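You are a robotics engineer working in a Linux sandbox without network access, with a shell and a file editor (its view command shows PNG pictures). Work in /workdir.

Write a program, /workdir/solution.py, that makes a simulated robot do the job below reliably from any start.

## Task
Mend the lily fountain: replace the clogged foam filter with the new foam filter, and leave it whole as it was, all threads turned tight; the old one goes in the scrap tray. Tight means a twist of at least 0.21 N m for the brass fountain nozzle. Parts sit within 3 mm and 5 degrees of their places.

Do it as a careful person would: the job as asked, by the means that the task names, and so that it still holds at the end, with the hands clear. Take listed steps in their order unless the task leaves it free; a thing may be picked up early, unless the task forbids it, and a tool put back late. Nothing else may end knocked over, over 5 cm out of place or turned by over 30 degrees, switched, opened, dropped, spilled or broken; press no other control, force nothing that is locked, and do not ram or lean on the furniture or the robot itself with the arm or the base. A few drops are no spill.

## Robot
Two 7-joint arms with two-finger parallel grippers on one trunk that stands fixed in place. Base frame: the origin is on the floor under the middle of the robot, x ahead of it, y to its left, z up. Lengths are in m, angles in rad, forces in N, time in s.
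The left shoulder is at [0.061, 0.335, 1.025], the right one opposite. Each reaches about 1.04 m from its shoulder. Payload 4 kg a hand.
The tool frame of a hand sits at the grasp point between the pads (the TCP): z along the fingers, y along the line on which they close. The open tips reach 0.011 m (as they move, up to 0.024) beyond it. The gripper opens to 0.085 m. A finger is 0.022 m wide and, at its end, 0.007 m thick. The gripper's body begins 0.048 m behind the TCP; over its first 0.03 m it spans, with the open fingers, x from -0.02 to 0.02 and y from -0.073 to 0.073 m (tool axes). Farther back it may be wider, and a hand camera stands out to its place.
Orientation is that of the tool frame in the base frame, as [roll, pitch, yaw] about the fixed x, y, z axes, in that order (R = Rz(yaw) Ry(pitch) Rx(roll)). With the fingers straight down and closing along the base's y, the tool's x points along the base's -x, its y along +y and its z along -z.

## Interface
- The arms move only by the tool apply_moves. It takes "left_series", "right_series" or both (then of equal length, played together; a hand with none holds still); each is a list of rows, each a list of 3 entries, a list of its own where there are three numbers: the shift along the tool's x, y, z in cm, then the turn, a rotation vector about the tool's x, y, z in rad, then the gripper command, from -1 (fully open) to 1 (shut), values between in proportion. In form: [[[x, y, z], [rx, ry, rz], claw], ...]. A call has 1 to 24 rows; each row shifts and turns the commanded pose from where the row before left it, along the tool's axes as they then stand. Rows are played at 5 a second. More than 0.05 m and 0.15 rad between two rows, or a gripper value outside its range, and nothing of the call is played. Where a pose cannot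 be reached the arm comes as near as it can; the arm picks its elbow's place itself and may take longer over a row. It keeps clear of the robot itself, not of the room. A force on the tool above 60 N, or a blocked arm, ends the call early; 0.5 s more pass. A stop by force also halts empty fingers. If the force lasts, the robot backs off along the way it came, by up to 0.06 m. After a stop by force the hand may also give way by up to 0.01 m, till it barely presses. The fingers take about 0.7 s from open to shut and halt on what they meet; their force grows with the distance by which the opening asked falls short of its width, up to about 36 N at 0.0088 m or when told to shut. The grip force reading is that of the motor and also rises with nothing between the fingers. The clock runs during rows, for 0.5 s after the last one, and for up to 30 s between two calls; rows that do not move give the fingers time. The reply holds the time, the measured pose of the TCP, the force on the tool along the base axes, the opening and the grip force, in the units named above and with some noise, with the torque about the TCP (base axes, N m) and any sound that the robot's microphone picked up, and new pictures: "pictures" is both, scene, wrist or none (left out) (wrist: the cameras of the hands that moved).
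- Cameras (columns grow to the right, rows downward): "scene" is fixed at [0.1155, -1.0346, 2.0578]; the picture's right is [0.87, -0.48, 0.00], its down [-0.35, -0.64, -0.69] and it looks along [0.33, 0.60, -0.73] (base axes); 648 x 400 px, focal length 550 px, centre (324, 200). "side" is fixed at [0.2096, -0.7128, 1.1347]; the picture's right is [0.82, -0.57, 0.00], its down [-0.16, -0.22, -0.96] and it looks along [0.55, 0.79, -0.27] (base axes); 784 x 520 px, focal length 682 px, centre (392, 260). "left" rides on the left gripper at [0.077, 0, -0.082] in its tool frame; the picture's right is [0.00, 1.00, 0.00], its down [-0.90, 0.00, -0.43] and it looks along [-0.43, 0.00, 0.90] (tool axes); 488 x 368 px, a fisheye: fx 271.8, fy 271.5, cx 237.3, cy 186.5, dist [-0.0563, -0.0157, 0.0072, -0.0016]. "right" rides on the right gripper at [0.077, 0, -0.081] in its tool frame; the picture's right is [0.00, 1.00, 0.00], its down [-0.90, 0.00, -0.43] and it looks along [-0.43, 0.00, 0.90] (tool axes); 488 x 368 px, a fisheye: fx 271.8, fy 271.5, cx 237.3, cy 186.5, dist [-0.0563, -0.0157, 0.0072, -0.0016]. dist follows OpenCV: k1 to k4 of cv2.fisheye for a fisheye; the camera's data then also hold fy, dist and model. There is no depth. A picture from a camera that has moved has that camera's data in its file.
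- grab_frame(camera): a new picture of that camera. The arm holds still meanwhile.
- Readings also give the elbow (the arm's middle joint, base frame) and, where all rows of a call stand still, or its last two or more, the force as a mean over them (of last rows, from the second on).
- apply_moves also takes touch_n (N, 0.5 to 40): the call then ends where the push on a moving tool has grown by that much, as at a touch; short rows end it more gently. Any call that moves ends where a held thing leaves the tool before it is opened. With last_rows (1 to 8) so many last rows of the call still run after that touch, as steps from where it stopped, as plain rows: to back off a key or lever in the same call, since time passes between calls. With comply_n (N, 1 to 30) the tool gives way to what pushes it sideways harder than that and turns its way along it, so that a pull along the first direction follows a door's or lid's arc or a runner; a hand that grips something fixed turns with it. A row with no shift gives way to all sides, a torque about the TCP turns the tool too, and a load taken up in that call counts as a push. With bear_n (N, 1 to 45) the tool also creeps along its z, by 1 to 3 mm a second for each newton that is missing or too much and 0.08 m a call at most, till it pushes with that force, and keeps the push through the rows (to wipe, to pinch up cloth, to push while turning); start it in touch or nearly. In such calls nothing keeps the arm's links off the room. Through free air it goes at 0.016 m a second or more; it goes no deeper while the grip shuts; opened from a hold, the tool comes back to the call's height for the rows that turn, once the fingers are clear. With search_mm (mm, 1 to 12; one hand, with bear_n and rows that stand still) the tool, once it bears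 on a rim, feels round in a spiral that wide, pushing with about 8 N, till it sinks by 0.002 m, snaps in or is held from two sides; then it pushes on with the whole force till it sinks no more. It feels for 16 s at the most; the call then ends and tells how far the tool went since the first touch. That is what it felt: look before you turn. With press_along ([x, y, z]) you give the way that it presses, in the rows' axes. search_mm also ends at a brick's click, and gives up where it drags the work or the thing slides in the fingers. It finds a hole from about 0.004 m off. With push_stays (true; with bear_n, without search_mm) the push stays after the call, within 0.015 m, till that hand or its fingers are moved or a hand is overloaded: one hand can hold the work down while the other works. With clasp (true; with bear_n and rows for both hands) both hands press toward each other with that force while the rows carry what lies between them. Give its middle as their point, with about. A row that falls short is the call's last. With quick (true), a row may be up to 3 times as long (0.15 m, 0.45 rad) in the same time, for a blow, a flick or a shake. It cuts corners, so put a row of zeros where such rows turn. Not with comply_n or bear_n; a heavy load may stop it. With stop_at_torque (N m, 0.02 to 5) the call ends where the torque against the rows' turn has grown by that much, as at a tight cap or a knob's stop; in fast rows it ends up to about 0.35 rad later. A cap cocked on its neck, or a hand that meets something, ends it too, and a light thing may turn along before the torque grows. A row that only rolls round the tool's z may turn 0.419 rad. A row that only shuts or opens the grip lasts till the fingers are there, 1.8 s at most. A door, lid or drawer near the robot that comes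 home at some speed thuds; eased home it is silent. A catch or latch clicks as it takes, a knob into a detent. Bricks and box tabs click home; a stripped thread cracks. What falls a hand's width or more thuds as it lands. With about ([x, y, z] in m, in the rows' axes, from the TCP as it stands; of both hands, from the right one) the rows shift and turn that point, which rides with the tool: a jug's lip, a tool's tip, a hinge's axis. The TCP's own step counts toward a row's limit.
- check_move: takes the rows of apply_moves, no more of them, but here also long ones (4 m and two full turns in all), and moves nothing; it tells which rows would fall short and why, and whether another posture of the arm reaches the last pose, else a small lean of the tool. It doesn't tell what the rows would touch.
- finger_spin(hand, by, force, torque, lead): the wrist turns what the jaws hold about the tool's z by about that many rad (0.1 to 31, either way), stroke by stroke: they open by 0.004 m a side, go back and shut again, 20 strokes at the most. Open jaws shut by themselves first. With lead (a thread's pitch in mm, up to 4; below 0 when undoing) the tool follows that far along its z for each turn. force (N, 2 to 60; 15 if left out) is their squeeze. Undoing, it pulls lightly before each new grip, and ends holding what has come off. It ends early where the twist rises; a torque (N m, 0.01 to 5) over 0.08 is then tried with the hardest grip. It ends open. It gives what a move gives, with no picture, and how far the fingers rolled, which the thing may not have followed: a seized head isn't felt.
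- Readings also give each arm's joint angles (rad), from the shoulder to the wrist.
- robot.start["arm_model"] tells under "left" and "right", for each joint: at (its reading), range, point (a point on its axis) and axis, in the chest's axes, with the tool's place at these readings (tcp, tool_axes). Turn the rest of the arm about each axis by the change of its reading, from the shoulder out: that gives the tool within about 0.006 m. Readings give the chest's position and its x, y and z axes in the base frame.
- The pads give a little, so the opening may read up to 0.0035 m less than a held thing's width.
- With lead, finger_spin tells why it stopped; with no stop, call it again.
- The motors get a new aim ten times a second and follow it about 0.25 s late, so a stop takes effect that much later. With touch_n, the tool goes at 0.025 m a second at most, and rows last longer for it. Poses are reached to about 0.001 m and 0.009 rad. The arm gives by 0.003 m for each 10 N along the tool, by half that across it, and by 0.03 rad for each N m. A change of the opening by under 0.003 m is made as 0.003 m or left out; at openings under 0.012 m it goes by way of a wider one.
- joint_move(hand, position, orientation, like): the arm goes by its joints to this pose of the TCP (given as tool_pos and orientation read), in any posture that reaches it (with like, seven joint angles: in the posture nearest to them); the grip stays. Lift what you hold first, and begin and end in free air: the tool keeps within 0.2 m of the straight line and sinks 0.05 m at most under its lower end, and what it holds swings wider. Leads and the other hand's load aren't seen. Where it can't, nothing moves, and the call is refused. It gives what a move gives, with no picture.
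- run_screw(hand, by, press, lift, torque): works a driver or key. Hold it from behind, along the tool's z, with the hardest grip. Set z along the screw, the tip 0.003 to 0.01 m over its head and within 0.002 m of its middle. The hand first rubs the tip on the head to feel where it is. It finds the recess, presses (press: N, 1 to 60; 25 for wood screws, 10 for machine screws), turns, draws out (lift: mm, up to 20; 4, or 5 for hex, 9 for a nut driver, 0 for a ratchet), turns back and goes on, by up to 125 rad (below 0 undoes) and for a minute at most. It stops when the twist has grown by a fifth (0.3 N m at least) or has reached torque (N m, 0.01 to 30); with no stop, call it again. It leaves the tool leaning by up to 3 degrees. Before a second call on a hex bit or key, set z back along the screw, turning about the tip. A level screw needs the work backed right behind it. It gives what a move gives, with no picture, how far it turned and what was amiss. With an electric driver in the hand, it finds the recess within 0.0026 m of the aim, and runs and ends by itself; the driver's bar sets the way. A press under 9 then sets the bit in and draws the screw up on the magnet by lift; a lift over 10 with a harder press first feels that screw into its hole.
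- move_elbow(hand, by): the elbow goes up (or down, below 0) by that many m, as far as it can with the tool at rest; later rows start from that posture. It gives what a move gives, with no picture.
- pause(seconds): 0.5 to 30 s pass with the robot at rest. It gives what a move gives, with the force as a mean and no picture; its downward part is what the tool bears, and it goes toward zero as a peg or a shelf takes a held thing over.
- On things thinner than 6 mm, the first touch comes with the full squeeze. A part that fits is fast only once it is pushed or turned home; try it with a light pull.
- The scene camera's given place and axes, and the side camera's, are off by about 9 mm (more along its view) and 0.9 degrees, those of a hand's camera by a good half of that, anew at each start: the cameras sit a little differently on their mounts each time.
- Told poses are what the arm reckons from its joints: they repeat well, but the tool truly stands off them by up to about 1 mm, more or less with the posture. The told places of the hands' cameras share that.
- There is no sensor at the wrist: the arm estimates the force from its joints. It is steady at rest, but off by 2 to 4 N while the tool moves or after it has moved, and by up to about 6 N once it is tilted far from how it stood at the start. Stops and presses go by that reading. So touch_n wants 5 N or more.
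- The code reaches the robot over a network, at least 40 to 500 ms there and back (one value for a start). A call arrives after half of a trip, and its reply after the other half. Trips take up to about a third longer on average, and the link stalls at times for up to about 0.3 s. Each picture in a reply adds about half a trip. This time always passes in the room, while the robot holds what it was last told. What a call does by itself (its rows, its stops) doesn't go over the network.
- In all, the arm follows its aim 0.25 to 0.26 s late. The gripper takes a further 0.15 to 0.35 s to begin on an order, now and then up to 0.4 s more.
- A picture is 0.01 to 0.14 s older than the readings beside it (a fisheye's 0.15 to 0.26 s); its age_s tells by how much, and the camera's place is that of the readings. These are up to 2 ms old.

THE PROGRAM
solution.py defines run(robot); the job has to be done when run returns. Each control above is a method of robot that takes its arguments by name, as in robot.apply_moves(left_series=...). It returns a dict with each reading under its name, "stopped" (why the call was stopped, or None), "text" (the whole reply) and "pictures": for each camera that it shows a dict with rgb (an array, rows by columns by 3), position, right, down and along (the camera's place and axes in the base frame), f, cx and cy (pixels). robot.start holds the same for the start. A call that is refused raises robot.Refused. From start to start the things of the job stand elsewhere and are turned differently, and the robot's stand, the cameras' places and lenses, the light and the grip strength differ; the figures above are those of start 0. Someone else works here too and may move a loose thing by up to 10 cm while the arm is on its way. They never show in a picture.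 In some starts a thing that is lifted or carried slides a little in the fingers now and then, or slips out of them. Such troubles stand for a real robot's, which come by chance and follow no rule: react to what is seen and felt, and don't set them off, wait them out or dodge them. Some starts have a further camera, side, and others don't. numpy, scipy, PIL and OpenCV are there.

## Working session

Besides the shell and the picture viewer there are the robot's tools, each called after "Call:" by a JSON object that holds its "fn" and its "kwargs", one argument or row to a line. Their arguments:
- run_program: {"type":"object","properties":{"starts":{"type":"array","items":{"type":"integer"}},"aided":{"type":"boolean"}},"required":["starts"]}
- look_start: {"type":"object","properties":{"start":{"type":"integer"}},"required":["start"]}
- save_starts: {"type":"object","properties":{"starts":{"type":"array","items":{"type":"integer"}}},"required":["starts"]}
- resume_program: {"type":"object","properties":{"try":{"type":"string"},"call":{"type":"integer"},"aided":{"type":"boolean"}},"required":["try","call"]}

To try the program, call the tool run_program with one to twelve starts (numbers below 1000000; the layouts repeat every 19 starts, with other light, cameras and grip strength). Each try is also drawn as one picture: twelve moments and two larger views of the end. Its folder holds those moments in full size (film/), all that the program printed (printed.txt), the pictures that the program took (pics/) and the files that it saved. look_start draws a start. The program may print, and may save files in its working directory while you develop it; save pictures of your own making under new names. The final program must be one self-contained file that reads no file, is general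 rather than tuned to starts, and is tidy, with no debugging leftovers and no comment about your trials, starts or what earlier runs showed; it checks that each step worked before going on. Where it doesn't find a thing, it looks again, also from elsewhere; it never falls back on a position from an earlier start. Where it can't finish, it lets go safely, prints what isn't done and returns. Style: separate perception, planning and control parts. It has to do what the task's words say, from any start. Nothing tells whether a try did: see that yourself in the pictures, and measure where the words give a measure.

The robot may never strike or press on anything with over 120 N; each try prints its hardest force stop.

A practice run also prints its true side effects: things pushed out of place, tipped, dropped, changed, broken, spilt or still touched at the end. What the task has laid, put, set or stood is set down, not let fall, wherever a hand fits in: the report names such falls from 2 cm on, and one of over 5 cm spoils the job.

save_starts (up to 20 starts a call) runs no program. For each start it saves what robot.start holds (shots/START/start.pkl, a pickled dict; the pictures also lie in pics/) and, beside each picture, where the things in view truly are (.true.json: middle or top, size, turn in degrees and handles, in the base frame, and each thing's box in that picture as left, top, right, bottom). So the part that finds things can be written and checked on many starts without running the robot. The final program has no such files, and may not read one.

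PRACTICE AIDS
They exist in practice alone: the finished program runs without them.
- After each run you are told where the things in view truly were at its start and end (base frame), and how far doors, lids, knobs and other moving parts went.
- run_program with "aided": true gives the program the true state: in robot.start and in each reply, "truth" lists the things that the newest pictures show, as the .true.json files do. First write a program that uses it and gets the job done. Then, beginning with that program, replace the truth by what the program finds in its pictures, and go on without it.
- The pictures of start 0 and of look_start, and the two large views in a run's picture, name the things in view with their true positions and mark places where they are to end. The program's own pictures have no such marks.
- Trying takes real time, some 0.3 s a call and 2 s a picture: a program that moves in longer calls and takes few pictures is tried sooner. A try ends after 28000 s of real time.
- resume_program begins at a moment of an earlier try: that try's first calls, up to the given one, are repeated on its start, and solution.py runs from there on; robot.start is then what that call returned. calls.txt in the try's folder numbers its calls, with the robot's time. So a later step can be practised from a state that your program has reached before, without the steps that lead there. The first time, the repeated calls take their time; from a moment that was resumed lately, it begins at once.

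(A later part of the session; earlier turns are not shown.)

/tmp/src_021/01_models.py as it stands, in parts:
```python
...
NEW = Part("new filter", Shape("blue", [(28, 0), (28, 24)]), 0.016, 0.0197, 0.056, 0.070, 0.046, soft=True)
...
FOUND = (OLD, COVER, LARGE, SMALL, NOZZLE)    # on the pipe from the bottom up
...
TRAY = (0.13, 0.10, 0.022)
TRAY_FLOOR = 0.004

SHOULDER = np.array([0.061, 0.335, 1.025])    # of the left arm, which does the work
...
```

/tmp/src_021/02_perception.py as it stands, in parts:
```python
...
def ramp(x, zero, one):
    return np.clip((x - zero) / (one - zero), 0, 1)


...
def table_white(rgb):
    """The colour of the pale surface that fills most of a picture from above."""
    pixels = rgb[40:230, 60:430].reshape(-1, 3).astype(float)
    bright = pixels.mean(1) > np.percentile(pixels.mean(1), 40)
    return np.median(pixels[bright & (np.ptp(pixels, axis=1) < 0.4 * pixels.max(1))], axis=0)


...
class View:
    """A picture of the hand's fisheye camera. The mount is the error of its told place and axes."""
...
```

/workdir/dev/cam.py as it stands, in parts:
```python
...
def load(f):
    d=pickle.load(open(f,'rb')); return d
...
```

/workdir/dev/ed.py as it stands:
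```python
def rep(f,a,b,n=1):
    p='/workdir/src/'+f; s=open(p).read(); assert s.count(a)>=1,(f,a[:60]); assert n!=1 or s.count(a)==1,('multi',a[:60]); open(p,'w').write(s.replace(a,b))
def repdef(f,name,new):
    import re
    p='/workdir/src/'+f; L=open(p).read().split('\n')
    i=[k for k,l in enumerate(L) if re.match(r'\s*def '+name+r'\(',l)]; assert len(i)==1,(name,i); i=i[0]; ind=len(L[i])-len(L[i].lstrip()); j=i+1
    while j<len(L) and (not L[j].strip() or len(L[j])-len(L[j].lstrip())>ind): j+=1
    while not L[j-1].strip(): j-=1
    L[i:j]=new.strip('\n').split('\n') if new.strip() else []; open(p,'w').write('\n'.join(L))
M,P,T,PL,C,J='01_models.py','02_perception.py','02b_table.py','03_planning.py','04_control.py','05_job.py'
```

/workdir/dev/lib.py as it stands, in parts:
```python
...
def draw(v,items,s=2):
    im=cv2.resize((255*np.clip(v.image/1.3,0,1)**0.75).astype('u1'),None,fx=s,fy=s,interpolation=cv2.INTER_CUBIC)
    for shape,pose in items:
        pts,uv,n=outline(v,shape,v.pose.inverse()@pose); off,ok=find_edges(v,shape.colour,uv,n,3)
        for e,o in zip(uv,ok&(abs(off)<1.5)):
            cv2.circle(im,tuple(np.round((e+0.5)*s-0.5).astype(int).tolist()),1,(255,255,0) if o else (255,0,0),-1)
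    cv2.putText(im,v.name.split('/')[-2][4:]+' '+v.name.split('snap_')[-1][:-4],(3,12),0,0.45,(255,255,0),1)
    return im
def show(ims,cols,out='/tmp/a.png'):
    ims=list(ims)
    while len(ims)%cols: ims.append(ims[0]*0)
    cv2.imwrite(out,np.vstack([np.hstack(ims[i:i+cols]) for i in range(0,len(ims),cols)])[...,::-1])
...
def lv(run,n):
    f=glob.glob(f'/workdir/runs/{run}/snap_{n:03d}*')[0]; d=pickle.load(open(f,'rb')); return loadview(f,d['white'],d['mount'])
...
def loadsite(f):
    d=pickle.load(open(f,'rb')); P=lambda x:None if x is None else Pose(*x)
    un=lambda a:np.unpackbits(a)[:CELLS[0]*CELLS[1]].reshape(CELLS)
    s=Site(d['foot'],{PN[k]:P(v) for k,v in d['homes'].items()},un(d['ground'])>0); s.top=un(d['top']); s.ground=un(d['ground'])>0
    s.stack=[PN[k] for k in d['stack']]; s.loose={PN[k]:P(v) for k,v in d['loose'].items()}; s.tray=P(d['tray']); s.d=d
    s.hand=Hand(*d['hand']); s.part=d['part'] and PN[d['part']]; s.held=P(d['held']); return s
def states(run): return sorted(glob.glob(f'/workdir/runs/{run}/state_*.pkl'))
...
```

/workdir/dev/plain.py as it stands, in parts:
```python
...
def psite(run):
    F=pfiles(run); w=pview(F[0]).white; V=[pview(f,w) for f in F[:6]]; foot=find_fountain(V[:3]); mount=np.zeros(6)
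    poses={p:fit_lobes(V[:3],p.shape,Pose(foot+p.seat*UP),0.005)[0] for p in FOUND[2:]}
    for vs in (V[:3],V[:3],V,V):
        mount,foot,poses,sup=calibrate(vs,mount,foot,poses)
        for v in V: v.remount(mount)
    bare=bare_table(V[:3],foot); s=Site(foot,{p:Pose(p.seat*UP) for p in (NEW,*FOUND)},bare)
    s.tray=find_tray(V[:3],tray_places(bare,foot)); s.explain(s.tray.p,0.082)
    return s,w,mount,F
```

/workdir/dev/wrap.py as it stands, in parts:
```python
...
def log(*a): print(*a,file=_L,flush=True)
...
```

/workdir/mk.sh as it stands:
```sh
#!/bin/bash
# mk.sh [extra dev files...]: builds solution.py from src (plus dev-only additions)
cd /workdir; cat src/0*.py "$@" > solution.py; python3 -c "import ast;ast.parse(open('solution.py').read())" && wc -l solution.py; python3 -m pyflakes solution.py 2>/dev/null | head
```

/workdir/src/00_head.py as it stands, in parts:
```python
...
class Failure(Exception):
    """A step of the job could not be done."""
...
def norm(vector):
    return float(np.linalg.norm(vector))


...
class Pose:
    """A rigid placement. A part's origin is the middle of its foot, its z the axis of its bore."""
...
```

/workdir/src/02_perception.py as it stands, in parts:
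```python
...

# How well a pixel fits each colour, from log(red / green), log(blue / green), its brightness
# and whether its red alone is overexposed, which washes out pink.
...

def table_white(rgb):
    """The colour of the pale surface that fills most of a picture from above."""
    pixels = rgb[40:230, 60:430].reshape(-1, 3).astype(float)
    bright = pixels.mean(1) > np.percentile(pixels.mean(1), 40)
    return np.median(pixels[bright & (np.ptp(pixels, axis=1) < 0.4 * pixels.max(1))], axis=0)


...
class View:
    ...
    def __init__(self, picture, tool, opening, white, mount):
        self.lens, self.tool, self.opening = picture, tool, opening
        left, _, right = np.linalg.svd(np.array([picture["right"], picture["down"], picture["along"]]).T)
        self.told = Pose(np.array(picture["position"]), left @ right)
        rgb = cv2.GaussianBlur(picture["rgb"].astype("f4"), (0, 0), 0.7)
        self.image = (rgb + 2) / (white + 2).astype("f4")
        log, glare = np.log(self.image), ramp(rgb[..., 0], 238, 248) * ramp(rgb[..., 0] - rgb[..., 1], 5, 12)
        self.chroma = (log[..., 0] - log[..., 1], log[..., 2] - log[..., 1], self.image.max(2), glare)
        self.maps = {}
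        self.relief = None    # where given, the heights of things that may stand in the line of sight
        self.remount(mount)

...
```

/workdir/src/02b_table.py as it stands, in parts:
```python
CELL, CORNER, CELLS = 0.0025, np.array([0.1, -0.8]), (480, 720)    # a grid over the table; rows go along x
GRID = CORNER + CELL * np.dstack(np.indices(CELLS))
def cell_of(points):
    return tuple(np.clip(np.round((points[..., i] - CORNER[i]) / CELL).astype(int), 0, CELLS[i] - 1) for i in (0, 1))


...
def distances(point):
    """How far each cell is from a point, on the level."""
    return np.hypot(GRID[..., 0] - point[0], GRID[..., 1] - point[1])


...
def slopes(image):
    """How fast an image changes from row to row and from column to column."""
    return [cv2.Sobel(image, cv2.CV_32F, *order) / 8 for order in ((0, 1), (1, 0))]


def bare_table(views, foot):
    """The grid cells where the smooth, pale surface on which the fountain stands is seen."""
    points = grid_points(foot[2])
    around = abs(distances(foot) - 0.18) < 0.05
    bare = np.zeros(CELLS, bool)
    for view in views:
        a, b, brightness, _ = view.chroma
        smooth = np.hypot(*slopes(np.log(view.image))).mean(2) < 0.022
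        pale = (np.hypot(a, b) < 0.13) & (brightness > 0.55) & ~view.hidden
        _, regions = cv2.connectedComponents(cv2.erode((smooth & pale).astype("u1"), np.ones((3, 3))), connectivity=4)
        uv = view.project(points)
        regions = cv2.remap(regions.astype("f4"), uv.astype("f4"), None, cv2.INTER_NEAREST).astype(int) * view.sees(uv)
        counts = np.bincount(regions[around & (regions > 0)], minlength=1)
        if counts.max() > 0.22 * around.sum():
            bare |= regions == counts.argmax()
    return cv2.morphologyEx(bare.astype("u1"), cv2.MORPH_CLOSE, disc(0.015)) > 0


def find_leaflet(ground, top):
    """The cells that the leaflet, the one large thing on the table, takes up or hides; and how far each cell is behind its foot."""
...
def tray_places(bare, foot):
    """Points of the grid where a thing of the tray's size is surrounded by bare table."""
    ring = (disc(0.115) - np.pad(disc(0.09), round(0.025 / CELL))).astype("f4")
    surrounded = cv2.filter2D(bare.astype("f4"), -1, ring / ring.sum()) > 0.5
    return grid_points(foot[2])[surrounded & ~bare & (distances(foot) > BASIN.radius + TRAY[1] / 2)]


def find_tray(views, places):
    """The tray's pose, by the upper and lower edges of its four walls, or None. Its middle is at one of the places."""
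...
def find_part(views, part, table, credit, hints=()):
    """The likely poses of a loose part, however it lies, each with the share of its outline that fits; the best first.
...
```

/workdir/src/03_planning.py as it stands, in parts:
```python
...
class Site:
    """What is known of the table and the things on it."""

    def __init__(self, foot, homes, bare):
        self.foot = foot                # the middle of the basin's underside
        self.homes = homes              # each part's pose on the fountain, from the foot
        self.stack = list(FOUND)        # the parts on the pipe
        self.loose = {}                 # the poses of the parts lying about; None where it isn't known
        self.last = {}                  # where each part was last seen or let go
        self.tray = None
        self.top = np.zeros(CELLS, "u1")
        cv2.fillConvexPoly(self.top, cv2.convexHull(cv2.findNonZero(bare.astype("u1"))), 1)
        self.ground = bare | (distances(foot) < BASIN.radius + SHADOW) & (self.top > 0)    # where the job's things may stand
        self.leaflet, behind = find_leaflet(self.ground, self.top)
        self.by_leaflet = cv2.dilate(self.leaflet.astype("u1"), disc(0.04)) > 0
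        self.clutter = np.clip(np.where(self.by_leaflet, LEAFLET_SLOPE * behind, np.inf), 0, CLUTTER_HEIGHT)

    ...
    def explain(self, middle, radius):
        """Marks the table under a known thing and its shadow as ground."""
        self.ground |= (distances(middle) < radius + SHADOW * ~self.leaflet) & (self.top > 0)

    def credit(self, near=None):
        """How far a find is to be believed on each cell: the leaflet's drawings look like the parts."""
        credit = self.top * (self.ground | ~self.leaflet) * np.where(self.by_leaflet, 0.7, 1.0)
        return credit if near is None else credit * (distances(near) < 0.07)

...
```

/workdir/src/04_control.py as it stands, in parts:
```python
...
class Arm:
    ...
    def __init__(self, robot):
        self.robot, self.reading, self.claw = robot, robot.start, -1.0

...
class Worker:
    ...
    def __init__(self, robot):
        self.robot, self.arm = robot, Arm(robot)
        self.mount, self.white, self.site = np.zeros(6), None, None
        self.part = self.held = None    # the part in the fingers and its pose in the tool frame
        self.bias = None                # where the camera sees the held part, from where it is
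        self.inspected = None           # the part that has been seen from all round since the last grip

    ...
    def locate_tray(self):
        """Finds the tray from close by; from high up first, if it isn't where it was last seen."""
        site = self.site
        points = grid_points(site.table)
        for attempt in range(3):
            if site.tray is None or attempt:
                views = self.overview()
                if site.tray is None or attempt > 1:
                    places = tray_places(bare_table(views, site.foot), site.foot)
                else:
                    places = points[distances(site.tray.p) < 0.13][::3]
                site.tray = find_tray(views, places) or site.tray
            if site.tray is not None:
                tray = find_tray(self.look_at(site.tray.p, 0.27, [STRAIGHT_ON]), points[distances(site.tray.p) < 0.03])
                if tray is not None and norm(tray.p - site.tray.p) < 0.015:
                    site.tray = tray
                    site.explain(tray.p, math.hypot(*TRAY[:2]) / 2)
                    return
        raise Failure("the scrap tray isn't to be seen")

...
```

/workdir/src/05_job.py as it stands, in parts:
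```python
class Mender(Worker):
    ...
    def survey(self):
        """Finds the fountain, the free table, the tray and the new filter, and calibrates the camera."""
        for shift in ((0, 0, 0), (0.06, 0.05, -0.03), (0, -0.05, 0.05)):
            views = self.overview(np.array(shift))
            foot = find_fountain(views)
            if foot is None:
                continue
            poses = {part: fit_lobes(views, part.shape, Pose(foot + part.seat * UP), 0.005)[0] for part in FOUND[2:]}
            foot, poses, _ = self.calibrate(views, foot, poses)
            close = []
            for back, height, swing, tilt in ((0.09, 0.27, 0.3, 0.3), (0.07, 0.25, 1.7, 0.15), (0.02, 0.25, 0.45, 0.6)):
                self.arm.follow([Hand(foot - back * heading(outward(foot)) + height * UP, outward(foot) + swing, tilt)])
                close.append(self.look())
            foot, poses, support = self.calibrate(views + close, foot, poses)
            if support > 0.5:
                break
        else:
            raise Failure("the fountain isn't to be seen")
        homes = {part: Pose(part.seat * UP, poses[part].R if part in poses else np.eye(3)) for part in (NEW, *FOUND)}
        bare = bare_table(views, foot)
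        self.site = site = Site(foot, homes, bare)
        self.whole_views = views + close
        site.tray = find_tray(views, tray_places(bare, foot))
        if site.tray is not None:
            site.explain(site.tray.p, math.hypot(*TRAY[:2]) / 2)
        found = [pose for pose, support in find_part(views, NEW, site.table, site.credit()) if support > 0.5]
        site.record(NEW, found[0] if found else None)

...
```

View /tmp/a.png

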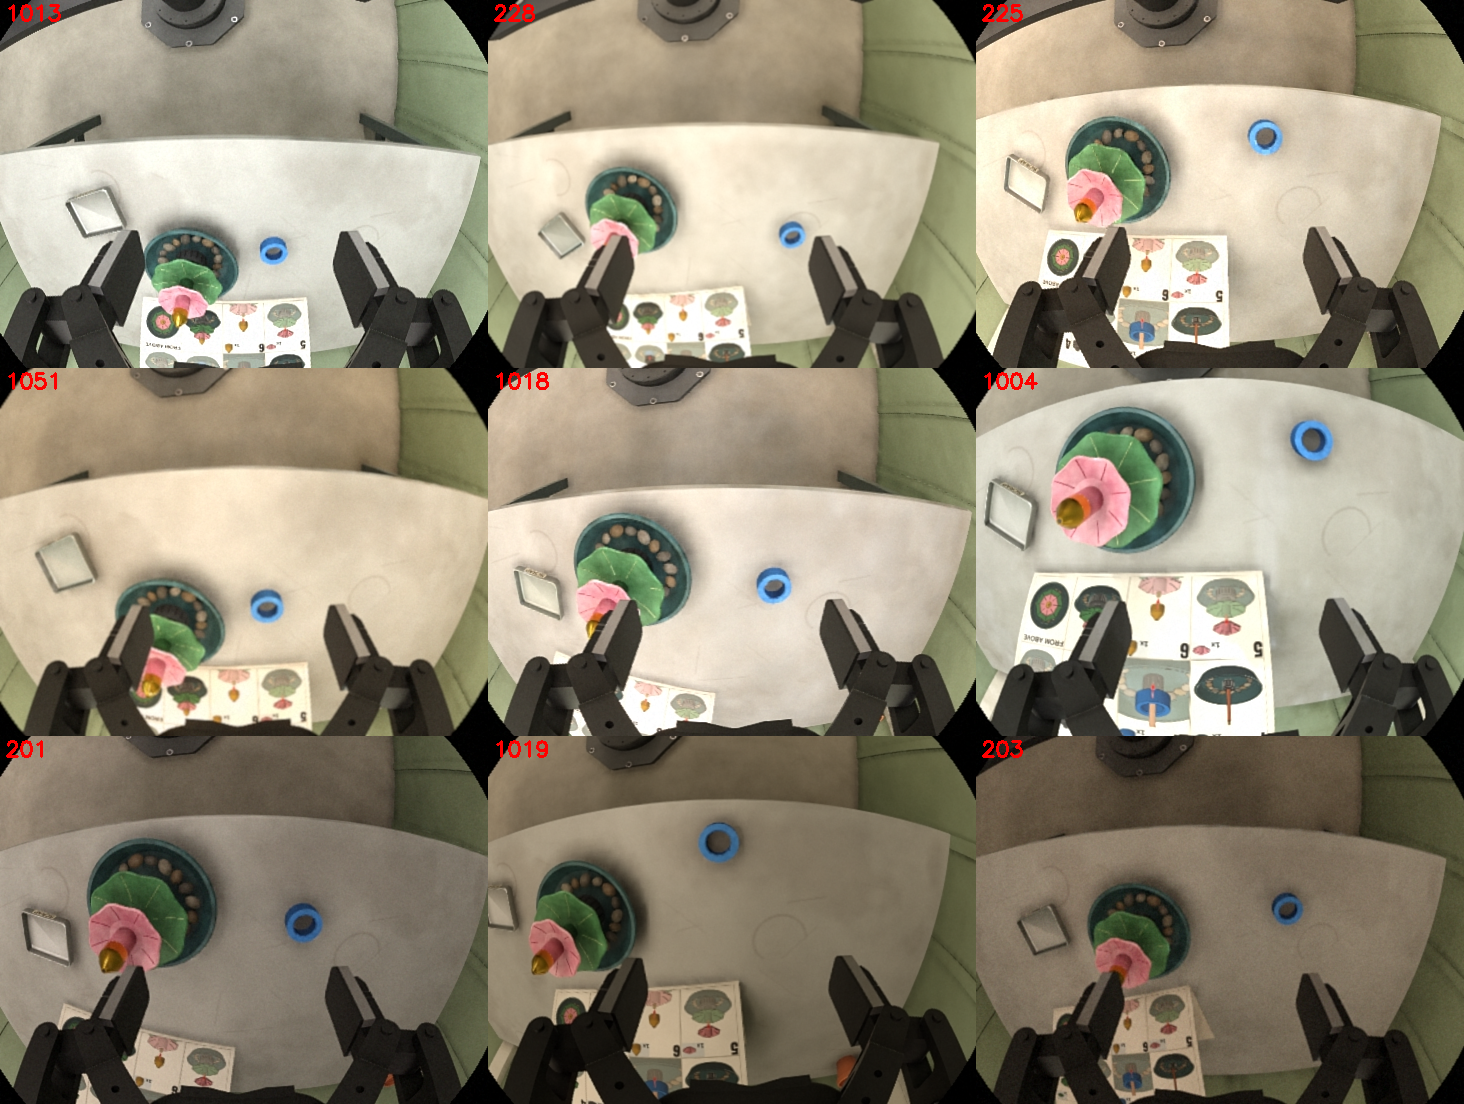

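```bash
cd /workdir; export OMP_NUM_THREADS=1; cp -r src /tmp/src_026; grep -n "chroma\|glare" src/*.py dev/wrap.py | cut -c1-170; cat > /tmp/e.py <<'E'
exec(open('dev/ed.py').read())
s=open(P).read()
a=s.index("# How well a pixel fits each colour"); b=s.index("def table_white")
s=s[:a]+'''def burnt(level):
    """How surely a channel of a pixel is overexposed."""
    return ramp(level, 238, 248)


# How well a pixel fits each colour, from log(red / green), log(blue / green), its brightness
# and its raw channels: overexposure washes out blue and pink.
COLOURS = {
    "blue": lambda a, b, v, raw: ramp(a, -0.2, -0.35) * np.maximum(ramp(b, 0.2, 0.33), burnt(raw[2])),
    "teal": lambda a, b, v, raw: ramp(a, -0.1, -0.22) * ramp(abs(b - 0.02), 0.2, 0.13),
    "green": lambda a, b, v, raw: ramp(a, -0.17, -0.3) * ramp(b, -0.12, -0.22),
    "pink": lambda a, b, v, raw: np.maximum(ramp(a, 0.15, 0.3) * ramp(b, -0.08, 0.0),
                                            burnt(raw[0]) * ramp(raw[0] - raw[1], 5, 12) * ramp(b, 0.03, 0.07)),
    "brass": lambda a, b, v, raw: ramp(b, -0.35, -0.6) * ramp(a, 0.0, 0.1) * ramp(v, 0.08, 0.14),
    "brown": lambda a, b, v, raw: ramp(abs(a - 0.1), 0.16, 0.09) * ramp(abs(b + 0.52), 0.26, 0.17),
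    "grey": lambda a, b, v, raw: (ramp(np.hypot(a + 0.02, b - 0.02) - 0.012 / v, 0.16, 0.08)
                                  * np.interp(v, (0.2, 0.58, 0.78), (1, 0.6, 0))),
}


'''+s[b:]
open(P,'w').write(s)
rep(P,'''        log, glare = np.log(self.image), ramp(rgb[..., 0], 238, 248) * ramp(rgb[..., 0] - rgb[..., 1], 5, 12)
        self.chroma = (log[..., 0] - log[..., 1], log[..., 2] - log[..., 1], self.image.max(2), glare)
''','''        red, green, blue = cv2.split(np.log(self.image))
        self.chroma = (red - green, blue - green, self.image.max(2), cv2.split(rgb))
''')
rep(T,'''        a, b, brightness, _ = view.chroma
        smooth = np.hypot(*slopes(np.log(view.image))).mean(2) < 0.022
''','''        a, b, brightness, raw = view.chroma
        smooth = np.hypot(*slopes(np.log(view.image))).mean(2) < 0.022
        clear = cv2.distanceTransform(smooth.astype("u1"), cv2.DIST_L2, 3)
        smooth &= clear > MARGIN * burnt(raw[1])    # overexposed, the leaflet's paper has no edge, but its drawings have
''')
E
python3 /tmp/e.py
cat > dev/burn.py <<'E'
# brightened overviews: leaflet line, tray and new filter against the pictures as taken
exec(open('/workdir/dev/lib.py').read())
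def bview(run,n,level,mount,white=None):
    f=glob.glob(f'/workdir/runs/{run}/snap_{n:03d}*')[0]; d=pickle.load(open(f,'rb')); r=d['rep']; pic=dict(d['pic'])
    if level: pic['rgb']=np.clip(np.round(pic['rgb']*(level/d['white'][2])),0,255).astype('u1')
    if white is None: white=table_white(pic['rgb'])
    v=View(pic,Pose(np.array(r['left_tool_pos']),Rotation.from_euler('xyz',r['left_orientation']).as_matrix()),r['left_gripper_width'],white,d['mount'] if mount is None else mount)
    v.white=white; v.name=f; v.d=d; return v
def bsite(run,level):
    s0=loadsite(states(run)[0]); m=lv(run,7).d['mount'] if 0 else pickle.load(open(glob.glob(f'/workdir/runs/{run}/snap_007*')[0],'rb'))['mount']
    v=bview(run,1,level,m); V=[v]+[bview(run,n,level,m,v.white) for n in (2,3)]
    bare=bare_table(V,s0.foot); s=Site(s0.foot,s0.homes,bare); s.bare=bare
    return s,V,s0
def front(s,ys):
    if not s.leaflet.any(): return np.full(len(ys),np.nan)
    b=find_leaflet(s.ground,s.top)[1]; return np.array([0.7-b[cell_of(np.array([0.7,y]))] for y in ys])
E
cat > /tmp/t5.py <<'E'
exec(open('dev/burn.py').read())
runs=[r.split('/')[-1] for r in sorted(glob.glob('runs/025*')+glob.glob('runs/026*'))]
for run in runs:
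    MARGIN=0; s,V,s0=bsite(run,0); ys=GRID[s.leaflet][:,1]; ys=np.array([-0.15,0.15])+s.foot[1]; ref=front(s,ys); out=f'{run[9:]} {s.leaflet.sum()*CELL**2:.2f}'
    for level,MARGIN in ((0,10),(248,0),(248,7),(248,10),(262,7),(262,10)):
        if run.endswith('337') and level: level=0
        s,V,_=bsite(run,level); out+=f' | {s.leaflet.sum()*CELL**2:.2f} {(front(s,ys)-ref)[0]*1000:4.0f} {(front(s,ys)-ref)[1]*1000:4.0f}'
    print(out)
E
time python3 /tmp/t5.py
```

```text
src/02_perception.py:11:    "blue": lambda a, b, v, glare: ramp(a, -0.2, -0.35) * ramp(b, 0.2, 0.33),
src/02_perception.py:12:    "teal": lambda a, b, v, glare: ramp(a, -0.1, -0.22) * ramp(abs(b - 0.02), 0.2, 0.13),
src/02_perception.py:13:    "green": lambda a, b, v, glare: ramp(a, -0.17, -0.3) * ramp(b, -0.12, -0.22),
src/02_perception.py:14:    "pink": lambda a, b, v, glare: np.maximum(ramp(a, 0.15, 0.3) * ramp(b, -0.08, 0.0), glare * ramp(b, 0.03, 0.07)),
src/02_perception.py:15:    "brass": lambda a, b, v, glare: ramp(b, -0.35, -0.6) * ramp(a, 0.0, 0.1) * ramp(v, 0.08, 0.14),
src/02_perception.py:16:    "brown": lambda a, b, v, glare: ramp(abs(a - 0.1), 0.16, 0.09) * ramp(abs(b + 0.52), 0.26, 0.17),
src/02_perception.py:17:    "grey": lambda a, b, v, glare: (ramp(np.hypot(a + 0.02, b - 0.02) - 0.012 / v, 0.16, 0.08)
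src/02_perception.py:43:        log, glare = np.log(self.image), ramp(rgb[..., 0], 238, 248) * ramp(rgb[..., 0] - rgb[..., 1], 5, 12)
src/02_perception.py:44:        self.chroma = (log[..., 0] - log[..., 1], log[..., 2] - log[..., 1], self.image.max(2), glare)
src/02_perception.py:67:            self.maps[name] = COLOURS[name](*self.chroma).astype("f4")
src/02b_table.py:35:        a, b, brightness, _ = view.chroma
src/02b_table.py:123:            inner, outer = sample(view.chroma[2], view.project(pose.apply(mouth + np.array([0.0025 * around, 0.011 * around]))))Traceback (most recent call last):
  File "/tmp/e.py", line 2, in <module>
    s=open(P).read()
      ~~~~^^^
FileNotFoundError: [Errno 2] No such file or directory: '02_perception.py'
Traceback (most recent call last):
  File "/tmp/t5.py", line 7, in <module>
    s,V,_=bsite(run,level); out+=f' | {s.leaflet.sum()*CELL**2:.2f} {(front(s,ys)-ref)[0]*1000:4.0f} {(front(s,ys)-ref)[1]*1000:4.0f}'
          ~~~~~^^^^^^^^^^^
  File "<string>", line 11, in bsite
  File "<string>", line 5, in bview
TypeError: 'NoneType' object is not subscriptable

real	0m1.488s
user	0m1.312s
sys	0m0.133s
```

```bash
cd /workdir; export OMP_NUM_THREADS=1; sed -i "s#open(P)#open('src/'+P)#; s#open(P,'w')#open('src/'+P,'w')#" /tmp/e.py; cat dev/ed.py | head -8; python3 /tmp/e.py; sed -i "s#level/d\['white'\]\[2\]#level/table_white(pickle.load(open(glob.glob(f'/workdir/runs/{run}/snap_001*')[0],'rb'))['pic']['rgb'])[2]#" dev/burn.py; time python3 /tmp/t5.py
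```

```text
def rep(f,a,b,n=1):
    p='/workdir/src/'+f; s=open(p).read(); assert s.count(a)>=1,(f,a[:60]); assert n!=1 or s.count(a)==1,('multi',a[:60]); open(p,'w').write(s.replace(a,b))
def repdef(f,name,new):
    import re
    p='/workdir/src/'+f; L=open(p).read().split('\n')
    i=[k for k,l in enumerate(L) if re.match(r'\s*def '+name+r'\(',l)]; assert len(i)==1,(name,i); i=i[0]; ind=len(L[i])-len(L[i].lstrip()); j=i+1
    while j<len(L) and (not L[j].strip() or len(L[j])-len(L[j].lstrip())>ind): j+=1
    while not L[j-1].strip(): j-=1
324 0.12 | 0.12    0    0 | 0.00  nan  nan | 0.10  -14   -1 | 0.10  -21  -16 | 0.08   22   33 | 0.09    4   -0
325 0.14 | 0.14    0    0 | 0.13   33   26 | 0.19 -211 -218 | 0.20 -221 -228 | 0.19 -209 -215 | 0.19 -226 -268
326 0.14 | 0.14    0    0 | 0.08 -620 -507 | 0.13   -1   10 | 0.14  -63  -31 | 0.09  -12   20 | 0.09  -50  -17
327 0.15 | 0.15    0    0 | 0.05  353  438 | 0.13   29   -4 | 0.13  -16  -12 | 0.12   51    8 | 0.12   17   -5
328 0.27 | 0.27    0    0 | 0.09  298  318 | 0.08  -22   -6 | 0.08  -31  -14 | 0.10  -16   -2 | 0.10  -26  -10
329 0.13 | 0.13    0    0 | 0.13   -2    0 | 0.13   -5   -5 | 0.14   -5  -23 | 0.14  -10  -10 | 0.15   -8  -19
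330 0.16 | 0.16    0    0 | 0.09 -442 -379 | 0.16  -15  -13 | 0.17  -23  -15 | 0.15   12   -3 | 0.15   -1  -13
331 0.11 | 0.11    0    0 | 0.06  360  305 | 0.10   -1   -8 | 0.10  -10  -19 | 0.04   37   21 | 0.04   28    2
332 0.13 | 0.13    0    0 | 0.08    1   25 | 0.13  -23  -15 | 0.16 -222 -197 | 0.12  -14  -17 | 0.16 -219 -195
333 0.13 | 0.13    0    0 | 0.06 -493 -493 | 0.09    1   -9 | 0.09   -9  -21 | 0.13   22    1 | 0.10    3  -15
334 0.11 | 0.11    0    0 | 0.04 -568 -570 | 0.10   31   14 | 0.11    9   -9 | 0.10   32   20 | 0.11   12    9
335 0.16 | 0.16    0    0 | 0.02  261  242 | 0.14  -34  -12 | 0.13  -34  -19 | 0.14  -21   -3 | 0.13  -31  -13
336 0.13 | 0.13    0    0 | 0.05  294  383 | 0.13  -10   19 | 0.13  -26   12 | 0.12    3   -9 | 0.13  -14   -9
337 0.11 | 0.15 -282 -213 | 0.11    0    0 | 0.15 -282 -213 | 0.15 -282 -213 | 0.15 -282 -213 | 0.15 -282 -213
338 0.13 | 0.13    0    0 | 0.04  396  320 | 0.11   45   26 | 0.11   40    6 | 0.10   38   41 | 0.10   37   21Traceback (most recent call last):
  File "/tmp/t5.py", line 7, in <module>
    s,V,_=bsite(run,level); out+=f' | {s.leaflet.sum()*CELL**2:.2f} {(front(s,ys)-ref)[0]*1000:4.0f} {(front(s,ys)-ref)[1]*1000:4.0f}'
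          ~~~~~^^^^^^^^^^^
  File "<string>", line 12, in bsite
  File "/workdir/src/03_planning.py", line 43, in __init__
    cv2.fillConvexPoly(self.top, cv2.convexHull(cv2.findNonZero(bare.astype("u1"))), 1)
                                 ~~~~~~~~~~~~~~^^^^^^^^^^^^^^^^^^^^^^^^^^^^^^^^^^^^
cv2.error: OpenCV(4.12.0) /io/opencv/modules/imgproc/src/convhull.cpp:143: error: (-215:Assertion failed) total >= 0 && (depth == CV_32F || depth == CV_32S) in function 'convexHull'


real	0m35.321s
user	0m34.190s
sys	0m1.206s
```

```bash
cd /workdir; export OMP_NUM_THREADS=1; cat > /tmp/t6.py <<'E'
exec(open('dev/burn.py').read())
MARGIN=7
ims=[]
for run,level in (('025_start325',248),('025_start332',248),('026_start337',0),('026_start339',248),('026_start339',262),('025_start331',262)):
    try:
        s,V,_=bsite(run,level)
    except Exception as e:
        print(run,level,'no table'); continue
    m=np.dstack([s.leaflet*255,s.bare*160,s.top*90]).astype('u1')[::-1,::-1][60:428,100:588]
    ims+=[np.ascontiguousarray(m),draw(V[1],[],1)]
show(ims,4)
im=cv2.imread('/tmp/a.png'); cv2.imwrite('/tmp/a.png',cv2.resize(im,None,fx=0.8,fy=0.8,interpolation=cv2.INTER_AREA))
E
python3 /tmp/t6.py
```

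```text
(no output)
```

View /tmp/a.png

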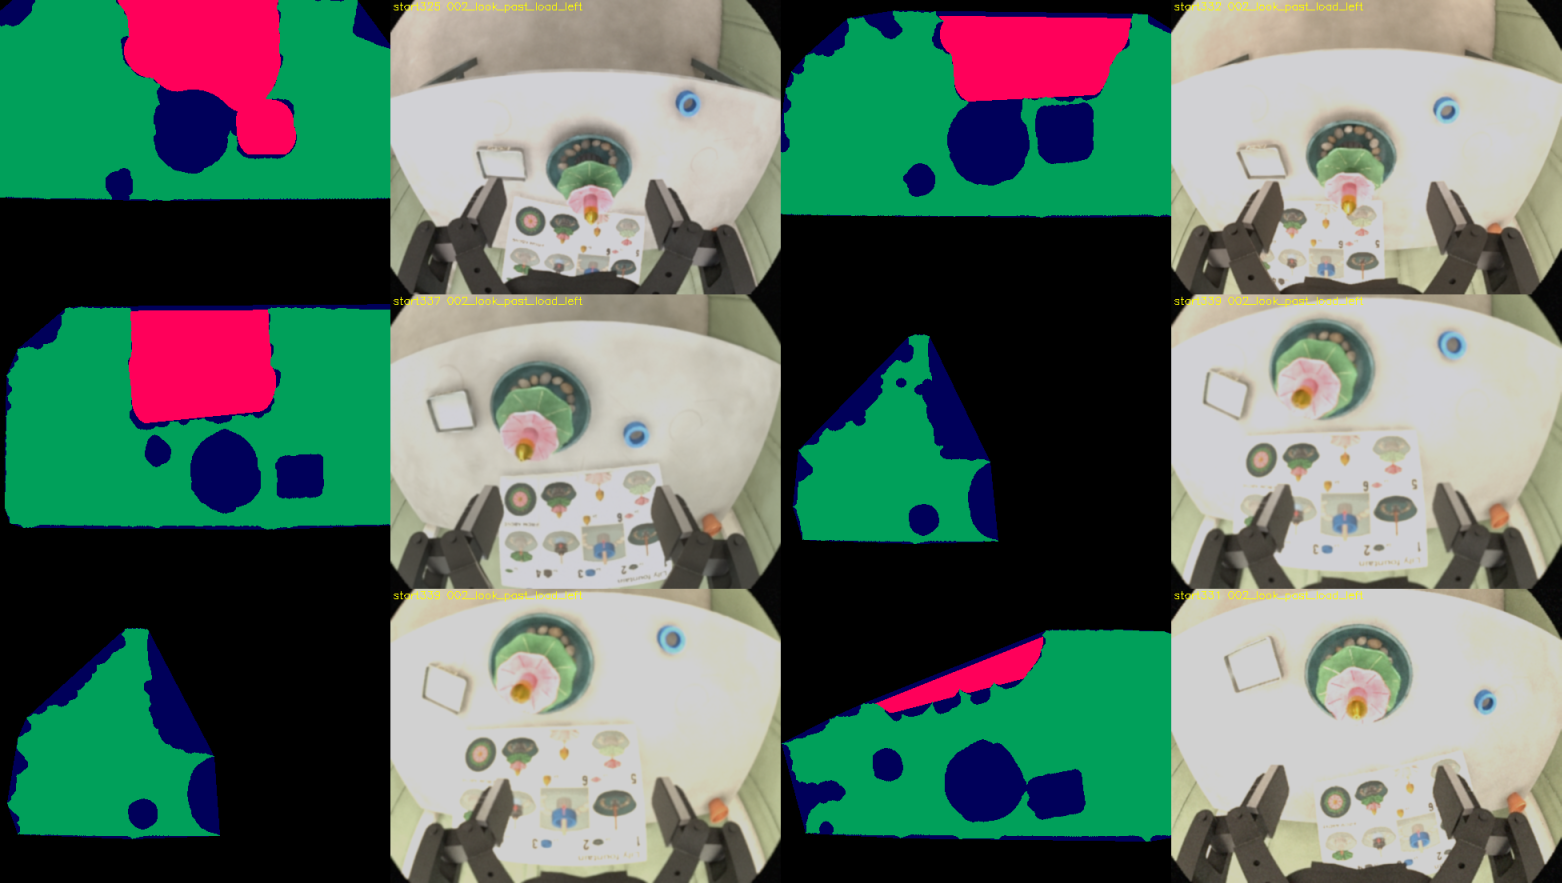

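```bash
cd /workdir; export OMP_NUM_THREADS=1; cat > /tmp/e.py <<'E'
exec(open('dev/ed.py').read())
rep(T,"MARGIN * burnt","7 * burnt")
rep(PL,"def __init__(self, foot, homes, bare):","def __init__(self, foot, homes, bare, tray):")
rep(PL,"        self.tray = None\n","        self.tray = tray\n")
rep(PL,'''    # where the job's things may stand
''','''    # where the job's things may stand
        if tray is not None:
            self.ground |= (distances(tray.p) < TRAY_RADIUS) & (self.top > 0)
''')
rep(M,"TRAY_FLOOR = 0.004\n","TRAY_FLOOR, TRAY_RADIUS = 0.004, math.hypot(*TRAY[:2]) / 2\n")
rep(C,"site.explain(tray.p, math.hypot(*TRAY[:2]) / 2)","site.explain(tray.p, TRAY_RADIUS)")
rep(J,'''            if support > 0.5:
                break
        else:
            raise Failure("the fountain isn't to be seen")
''','''            bare = bare_table(views, foot)
            if support > 0.5 and bare.any():
                break
        else:
            raise Failure("the fountain and its table aren't to be seen")
''')
rep(J,'''        bare = bare_table(views, foot)
        self.site = site = Site(foot, homes, bare)
        self.whole_views = views + close
        site.tray = find_tray(views, tray_places(bare, foot))
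        if site.tray is not None:
            site.explain(site.tray.p, math.hypot(*TRAY[:2]) / 2)
''','''        self.site = site = Site(foot, homes, bare, find_tray(views, tray_places(bare, foot)))
        self.whole_views = views + close
        if site.tray is not None:
            site.explain(site.tray.p, TRAY_RADIUS)
''')
rep('../dev/lib.py',"un(d['ground'])>0); s.top","un(d['ground'])>0,None); s.top")
rep('../dev/plain.py',"for p in (NEW,*FOUND)},bare)\n    s.tray=find_tray(V[:3],tray_places(bare,foot)); s.explain","for p in (NEW,*FOUND)},bare,find_tray(V[:3],tray_places(bare,foot)))\n    s.explain")
rep('../dev/burn.py',"s=Site(s0.foot,s0.homes,bare); s.bare=bare","tray=find_tray(V,tray_places(bare,s0.foot)) if bare.any() else None\n    if not bare.any(): return None,V,s0\n    s=Site(s0.foot,s0.homes,bare,tray); s.bare=bare")
E
python3 /tmp/e.py; grep -n "Site(" dev/*.py | cut -c1-120
cat > /tmp/t5.py <<'E'
exec(open('dev/burn.py').read())
from multiprocessing import Pool
runs=[r.split('/')[-1] for r in sorted(glob.glob('runs/025*')+glob.glob('runs/026*'))]
def one(run):
    s,V,s0=bsite(run,0); ys=np.array([-0.15,0.15])+s.foot[1]; ref=front(s,ys); old=front(Site(s0.foot,s0.homes,s.bare,None),ys); t0=s.tray
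    out=f'{run[9:]} {(ref-old)[0]*1000:3.0f} {(ref-old)[1]*1000:3.0f}'
    for level in (0,230,245):
        if run.endswith('337') and level: break
        s,V,_=bsite(run,level)
        if s is None: out+=' | no table'; continue
        f=find_part(V,NEW,s.table,s.credit())
        out+=f' | {s.leaflet.sum()*CELL**2:.2f} {(front(s,ys)-ref)[0]*1000:4.0f} {(front(s,ys)-ref)[1]*1000:4.0f} tray '+(f'{norm(s.tray.p-t0.p)*1000:3.0f}' if s.tray else '---')+(f' new {f[0][1]:.2f} {f[0][0].lean:.2f}' if f else ' new ----')
    return out
with Pool(2) as p: print('\n'.join(p.map(one,runs)))
E
time python3 /tmp/t5.py
```

```text
dev/burn.py:14:    s=Site(s0.foot,s0.homes,bare,tray); s.bare=bare
dev/lib.py:34:    s=Site(d['foot'],{PN[k]:P(v) for k,v in d['homes'].items()},un(d['ground'])>0,None); s.top=un(d['top']
dev/plain.py:18:    bare=bare_table(V[:3],foot); s=Site(foot,{p:Pose(p.seat*UP) for p in (NEW,*FOUND)},bare,find_tray(V[
324   0   0 | 0.12    0    0 tray   0 new 0.93 0.05 | 0.13  -11   -8 tray   0 new 0.92 0.08 | 0.12  -17    0 tray   0 new 0.91 0.10
325   0   0 | 0.14    0    0 tray   0 new 0.96 0.02 | 0.14  -24   42 tray   0 new 0.96 0.05 | 0.16  -44   25 tray   0 new 0.94 0.05
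326   0   0 | 0.14    0    0 tray   0 new 0.96 0.03 | 0.13  -51  -18 tray   2 new 0.96 0.05 | 0.13  -20   -9 tray   4 new 0.96 0.07
327   0   0 | 0.15    0    0 tray   0 new 0.99 0.02 | 0.15   -5  -11 tray   2 new 1.00 0.06 | 0.13   30   -7 tray   2 new 0.99 0.05
328   0   0 | 0.27    0    0 tray   0 new 1.00 0.01 | 0.15   -7    0 tray   3 new 1.00 0.04 | 0.08  -23   -5 tray   3 new 0.99 0.05
329   0   0 | 0.13    0    0 tray   0 new 1.00 0.02 | 0.13    1   -2 tray   0 new 1.00 0.04 | 0.13   -2   -5 tray   0 new 1.00 0.05
330   0   0 | 0.16    0    0 tray   0 new 0.92 0.02 | 0.16   -5  -21 tray   0 new 0.91 0.04 | 0.16  -16  -12 tray   0 new 0.88 0.06
331   0   0 | 0.11    0    0 tray   0 new 0.93 0.04 | 0.12  -18  -16 tray   0 new 0.94 0.05 | 0.10   -3  -10 tray   0 new 0.94 0.06
332   0   0 | 0.13    0    0 tray   0 new 0.99 0.01 | 0.14  -30   -6 tray   0 new 1.00 0.04 | 0.13  -24  -16 tray   3 new 0.98 0.05
333   0   0 | 0.13    0    0 tray   0 new 0.97 0.03 | 0.13   -8  -16 tray   0 new 0.92 0.09 | 0.14    0   -9 tray   6 new 0.93 0.13
334   0   0 | 0.11    0    0 tray   0 new 0.96 0.02 | 0.11    2   18 tray   0 new 0.96 0.03 | 0.10   31   14 tray   2 new 0.96 0.05
335   0   0 | 0.16    0    0 tray   0 new 1.00 0.01 | 0.16  -13   -8 tray   0 new 0.99 0.02 | 0.15  -30  -10 tray   0 new 0.95 0.03
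336   0   0 | 0.13    0    0 tray   0 new 1.00 0.02 | 0.13   -3    6 tray   0 new 1.00 0.02 | 0.13  -13   15 tray   0 new 1.00 0.04
337   0   0 | 0.15    0    0 tray   0 new 0.96 0.06
338   0   0 | 0.13    0    0 tray   0 new 0.96 0.02 | 0.13   10   -6 tray   0 new 0.90 0.05 | 0.12   45   23 tray   3 new 0.90 0.06
339   0   0 | 0.19    0    0 tray   0 new 0.99 0.04 | 0.00  nan  nan tray --- new 1.00 0.08 | 0.00  nan  nan tray --- new 0.98 0.07
340   0   0 | 0.13    0    0 tray   0 new 1.00 0.02 | 0.13  -14   -5 tray   0 new 1.00 0.01 | 0.13  -14   -7 tray   0 new 0.99 0.03
341   0   0 | 0.13    0    0 tray   0 new 0.98 0.02 | 0.14  -34  -11 tray   2 new 0.98 0.05 | 0.14  -12  -11 tray   2 new 0.96 0.06
342   0   0 | 0.12    0    0 tray   0 new 0.97 0.05 | 0.12    4   -8 tray   0 new 0.98 0.05 | 0.12    4   -8 tray   0 new 0.97 0.05
343   0   0 | 0.13    0    0 tray   0 new 0.95 0.05 | 0.14  -27  -19 tray   0 new 0.94 0.08 | 0.12  -17  -12 tray   0 new 0.94 0.10
344   0   0 | 0.14    0    0 tray   0 new 0.94 0.04 | 0.16  -45   14 tray  18 new 0.95 0.08 | 0.16  -41   21 tray   3 new 0.95 0.09
345   0   0 | 0.13    0    0 tray   0 new 0.95 0.05 | 0.15   -2  -16 tray   0 new 0.94 0.08 | 0.11   -9   -9 tray   0 new 0.95 0.09
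346   0   0 | 0.26    0    0 tray   0 new 0.99 0.01 | 0.16   -0   -9 tray   0 new 1.00 0.05 | 0.11  -54  -10 tray   0 new 0.99 0.05
347   0   0 | 0.14    0    0 tray   0 new 1.00 0.02 | 0.14   -0  -24 tray   0 new 1.00 0.04 | 0.13   27  -23 tray   0 new 1.00 0.06
real	2m21.972s
user	4m24.916s
sys	0m3.001s
```

```bash
cd /workdir; export OMP_NUM_THREADS=1; sed -i 's/counts.max() > 0.22 \* around.sum()/counts.max() > SHARE * around.sum()/' src/02b_table.py; cat > /tmp/t7.py <<'E'
exec(open('dev/burn.py').read())
from multiprocessing import Pool
runs=[r.split('/')[-1] for r in sorted(glob.glob('runs/01[5-9]*')+glob.glob('runs/02*')) if glob.glob(r+'/snap_007*') and glob.glob(r+'/state*')]
runs=list({r.split('start')[1]:r for r in runs}.values())
def one(run):
    global SHARE
    out=''
    try: s0=loadsite(states(run)[0])
    except Exception as e: return ''
    m=pickle.load(open(glob.glob(f'/workdir/runs/{run}/snap_007*')[0],'rb'))['mount']
    for level in (0,235):
        v=bview(run,1,level,m); V=[v]+[bview(run,n,level,m,v.white) for n in (2,3)]
        SHARE=0.22; a=bare_table(V,s0.foot); SHARE=0.1; b=bare_table(V,s0.foot)
        if (a!=b).any():
            x=GRID[b&~a]; out+=f'{run} {level} +{len(x)*CELL**2:.3f} x {x[:,0].min():.2f} vs {GRID[a][:,0].min() if a.any() else -1:.2f}; '
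    return out
with Pool(2) as p: r=p.map(one,runs); print(len(r)); print('\n'.join(filter(None,r)))
E
time python3 /tmp/t7.py
```

```text
71
019_start301 235 +0.279 x 0.37 vs 0.38; 
024_start16 235 +0.099 x 0.38 vs 0.37; 
026_start339 235 +0.208 x 0.38 vs 0.37; 
real	0m22.274s
user	0m38.891s
sys	0m2.238s
```

```bash
cd /workdir; sed -i 's/counts.max() > SHARE \* around.sum()/counts.max() > 0.12 * around.sum()/' src/02b_table.py; cat dev/drops.json; ./mk.sh dev/wrap.py; sed -n 28,48p src/02b_table.py
```

```text
{}
1961 solution.py

def bare_table(views, foot):
    """The grid cells where the smooth, pale surface on which the fountain stands is seen."""
    points = grid_points(foot[2])
    around = abs(distances(foot) - 0.18) < 0.05
    bare = np.zeros(CELLS, bool)
    for view in views:
        a, b, brightness, raw = view.chroma
        smooth = np.hypot(*slopes(np.log(view.image))).mean(2) < 0.022
        clear = cv2.distanceTransform(smooth.astype("u1"), cv2.DIST_L2, 3)
        smooth &= clear > 7 * burnt(raw[1])    # overexposed, the leaflet's paper has no edge, but its drawings have
        pale = (np.hypot(a, b) < 0.13) & (brightness > 0.55) & ~view.hidden
        _, regions = cv2.connectedComponents(cv2.erode((smooth & pale).astype("u1"), np.ones((3, 3))), connectivity=4)
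        uv = view.project(points)
        regions = cv2.remap(regions.astype("f4"), uv.astype("f4"), None, cv2.INTER_NEAREST).astype(int) * view.sees(uv)
        counts = np.bincount(regions[around & (regions > 0)], minlength=1)
        if counts.max() > 0.12 * around.sum():
            bare |= regions == counts.argmax()
    return cv2.morphologyEx(bare.astype("u1"), cv2.MORPH_CLOSE, disc(0.015)) > 0
```

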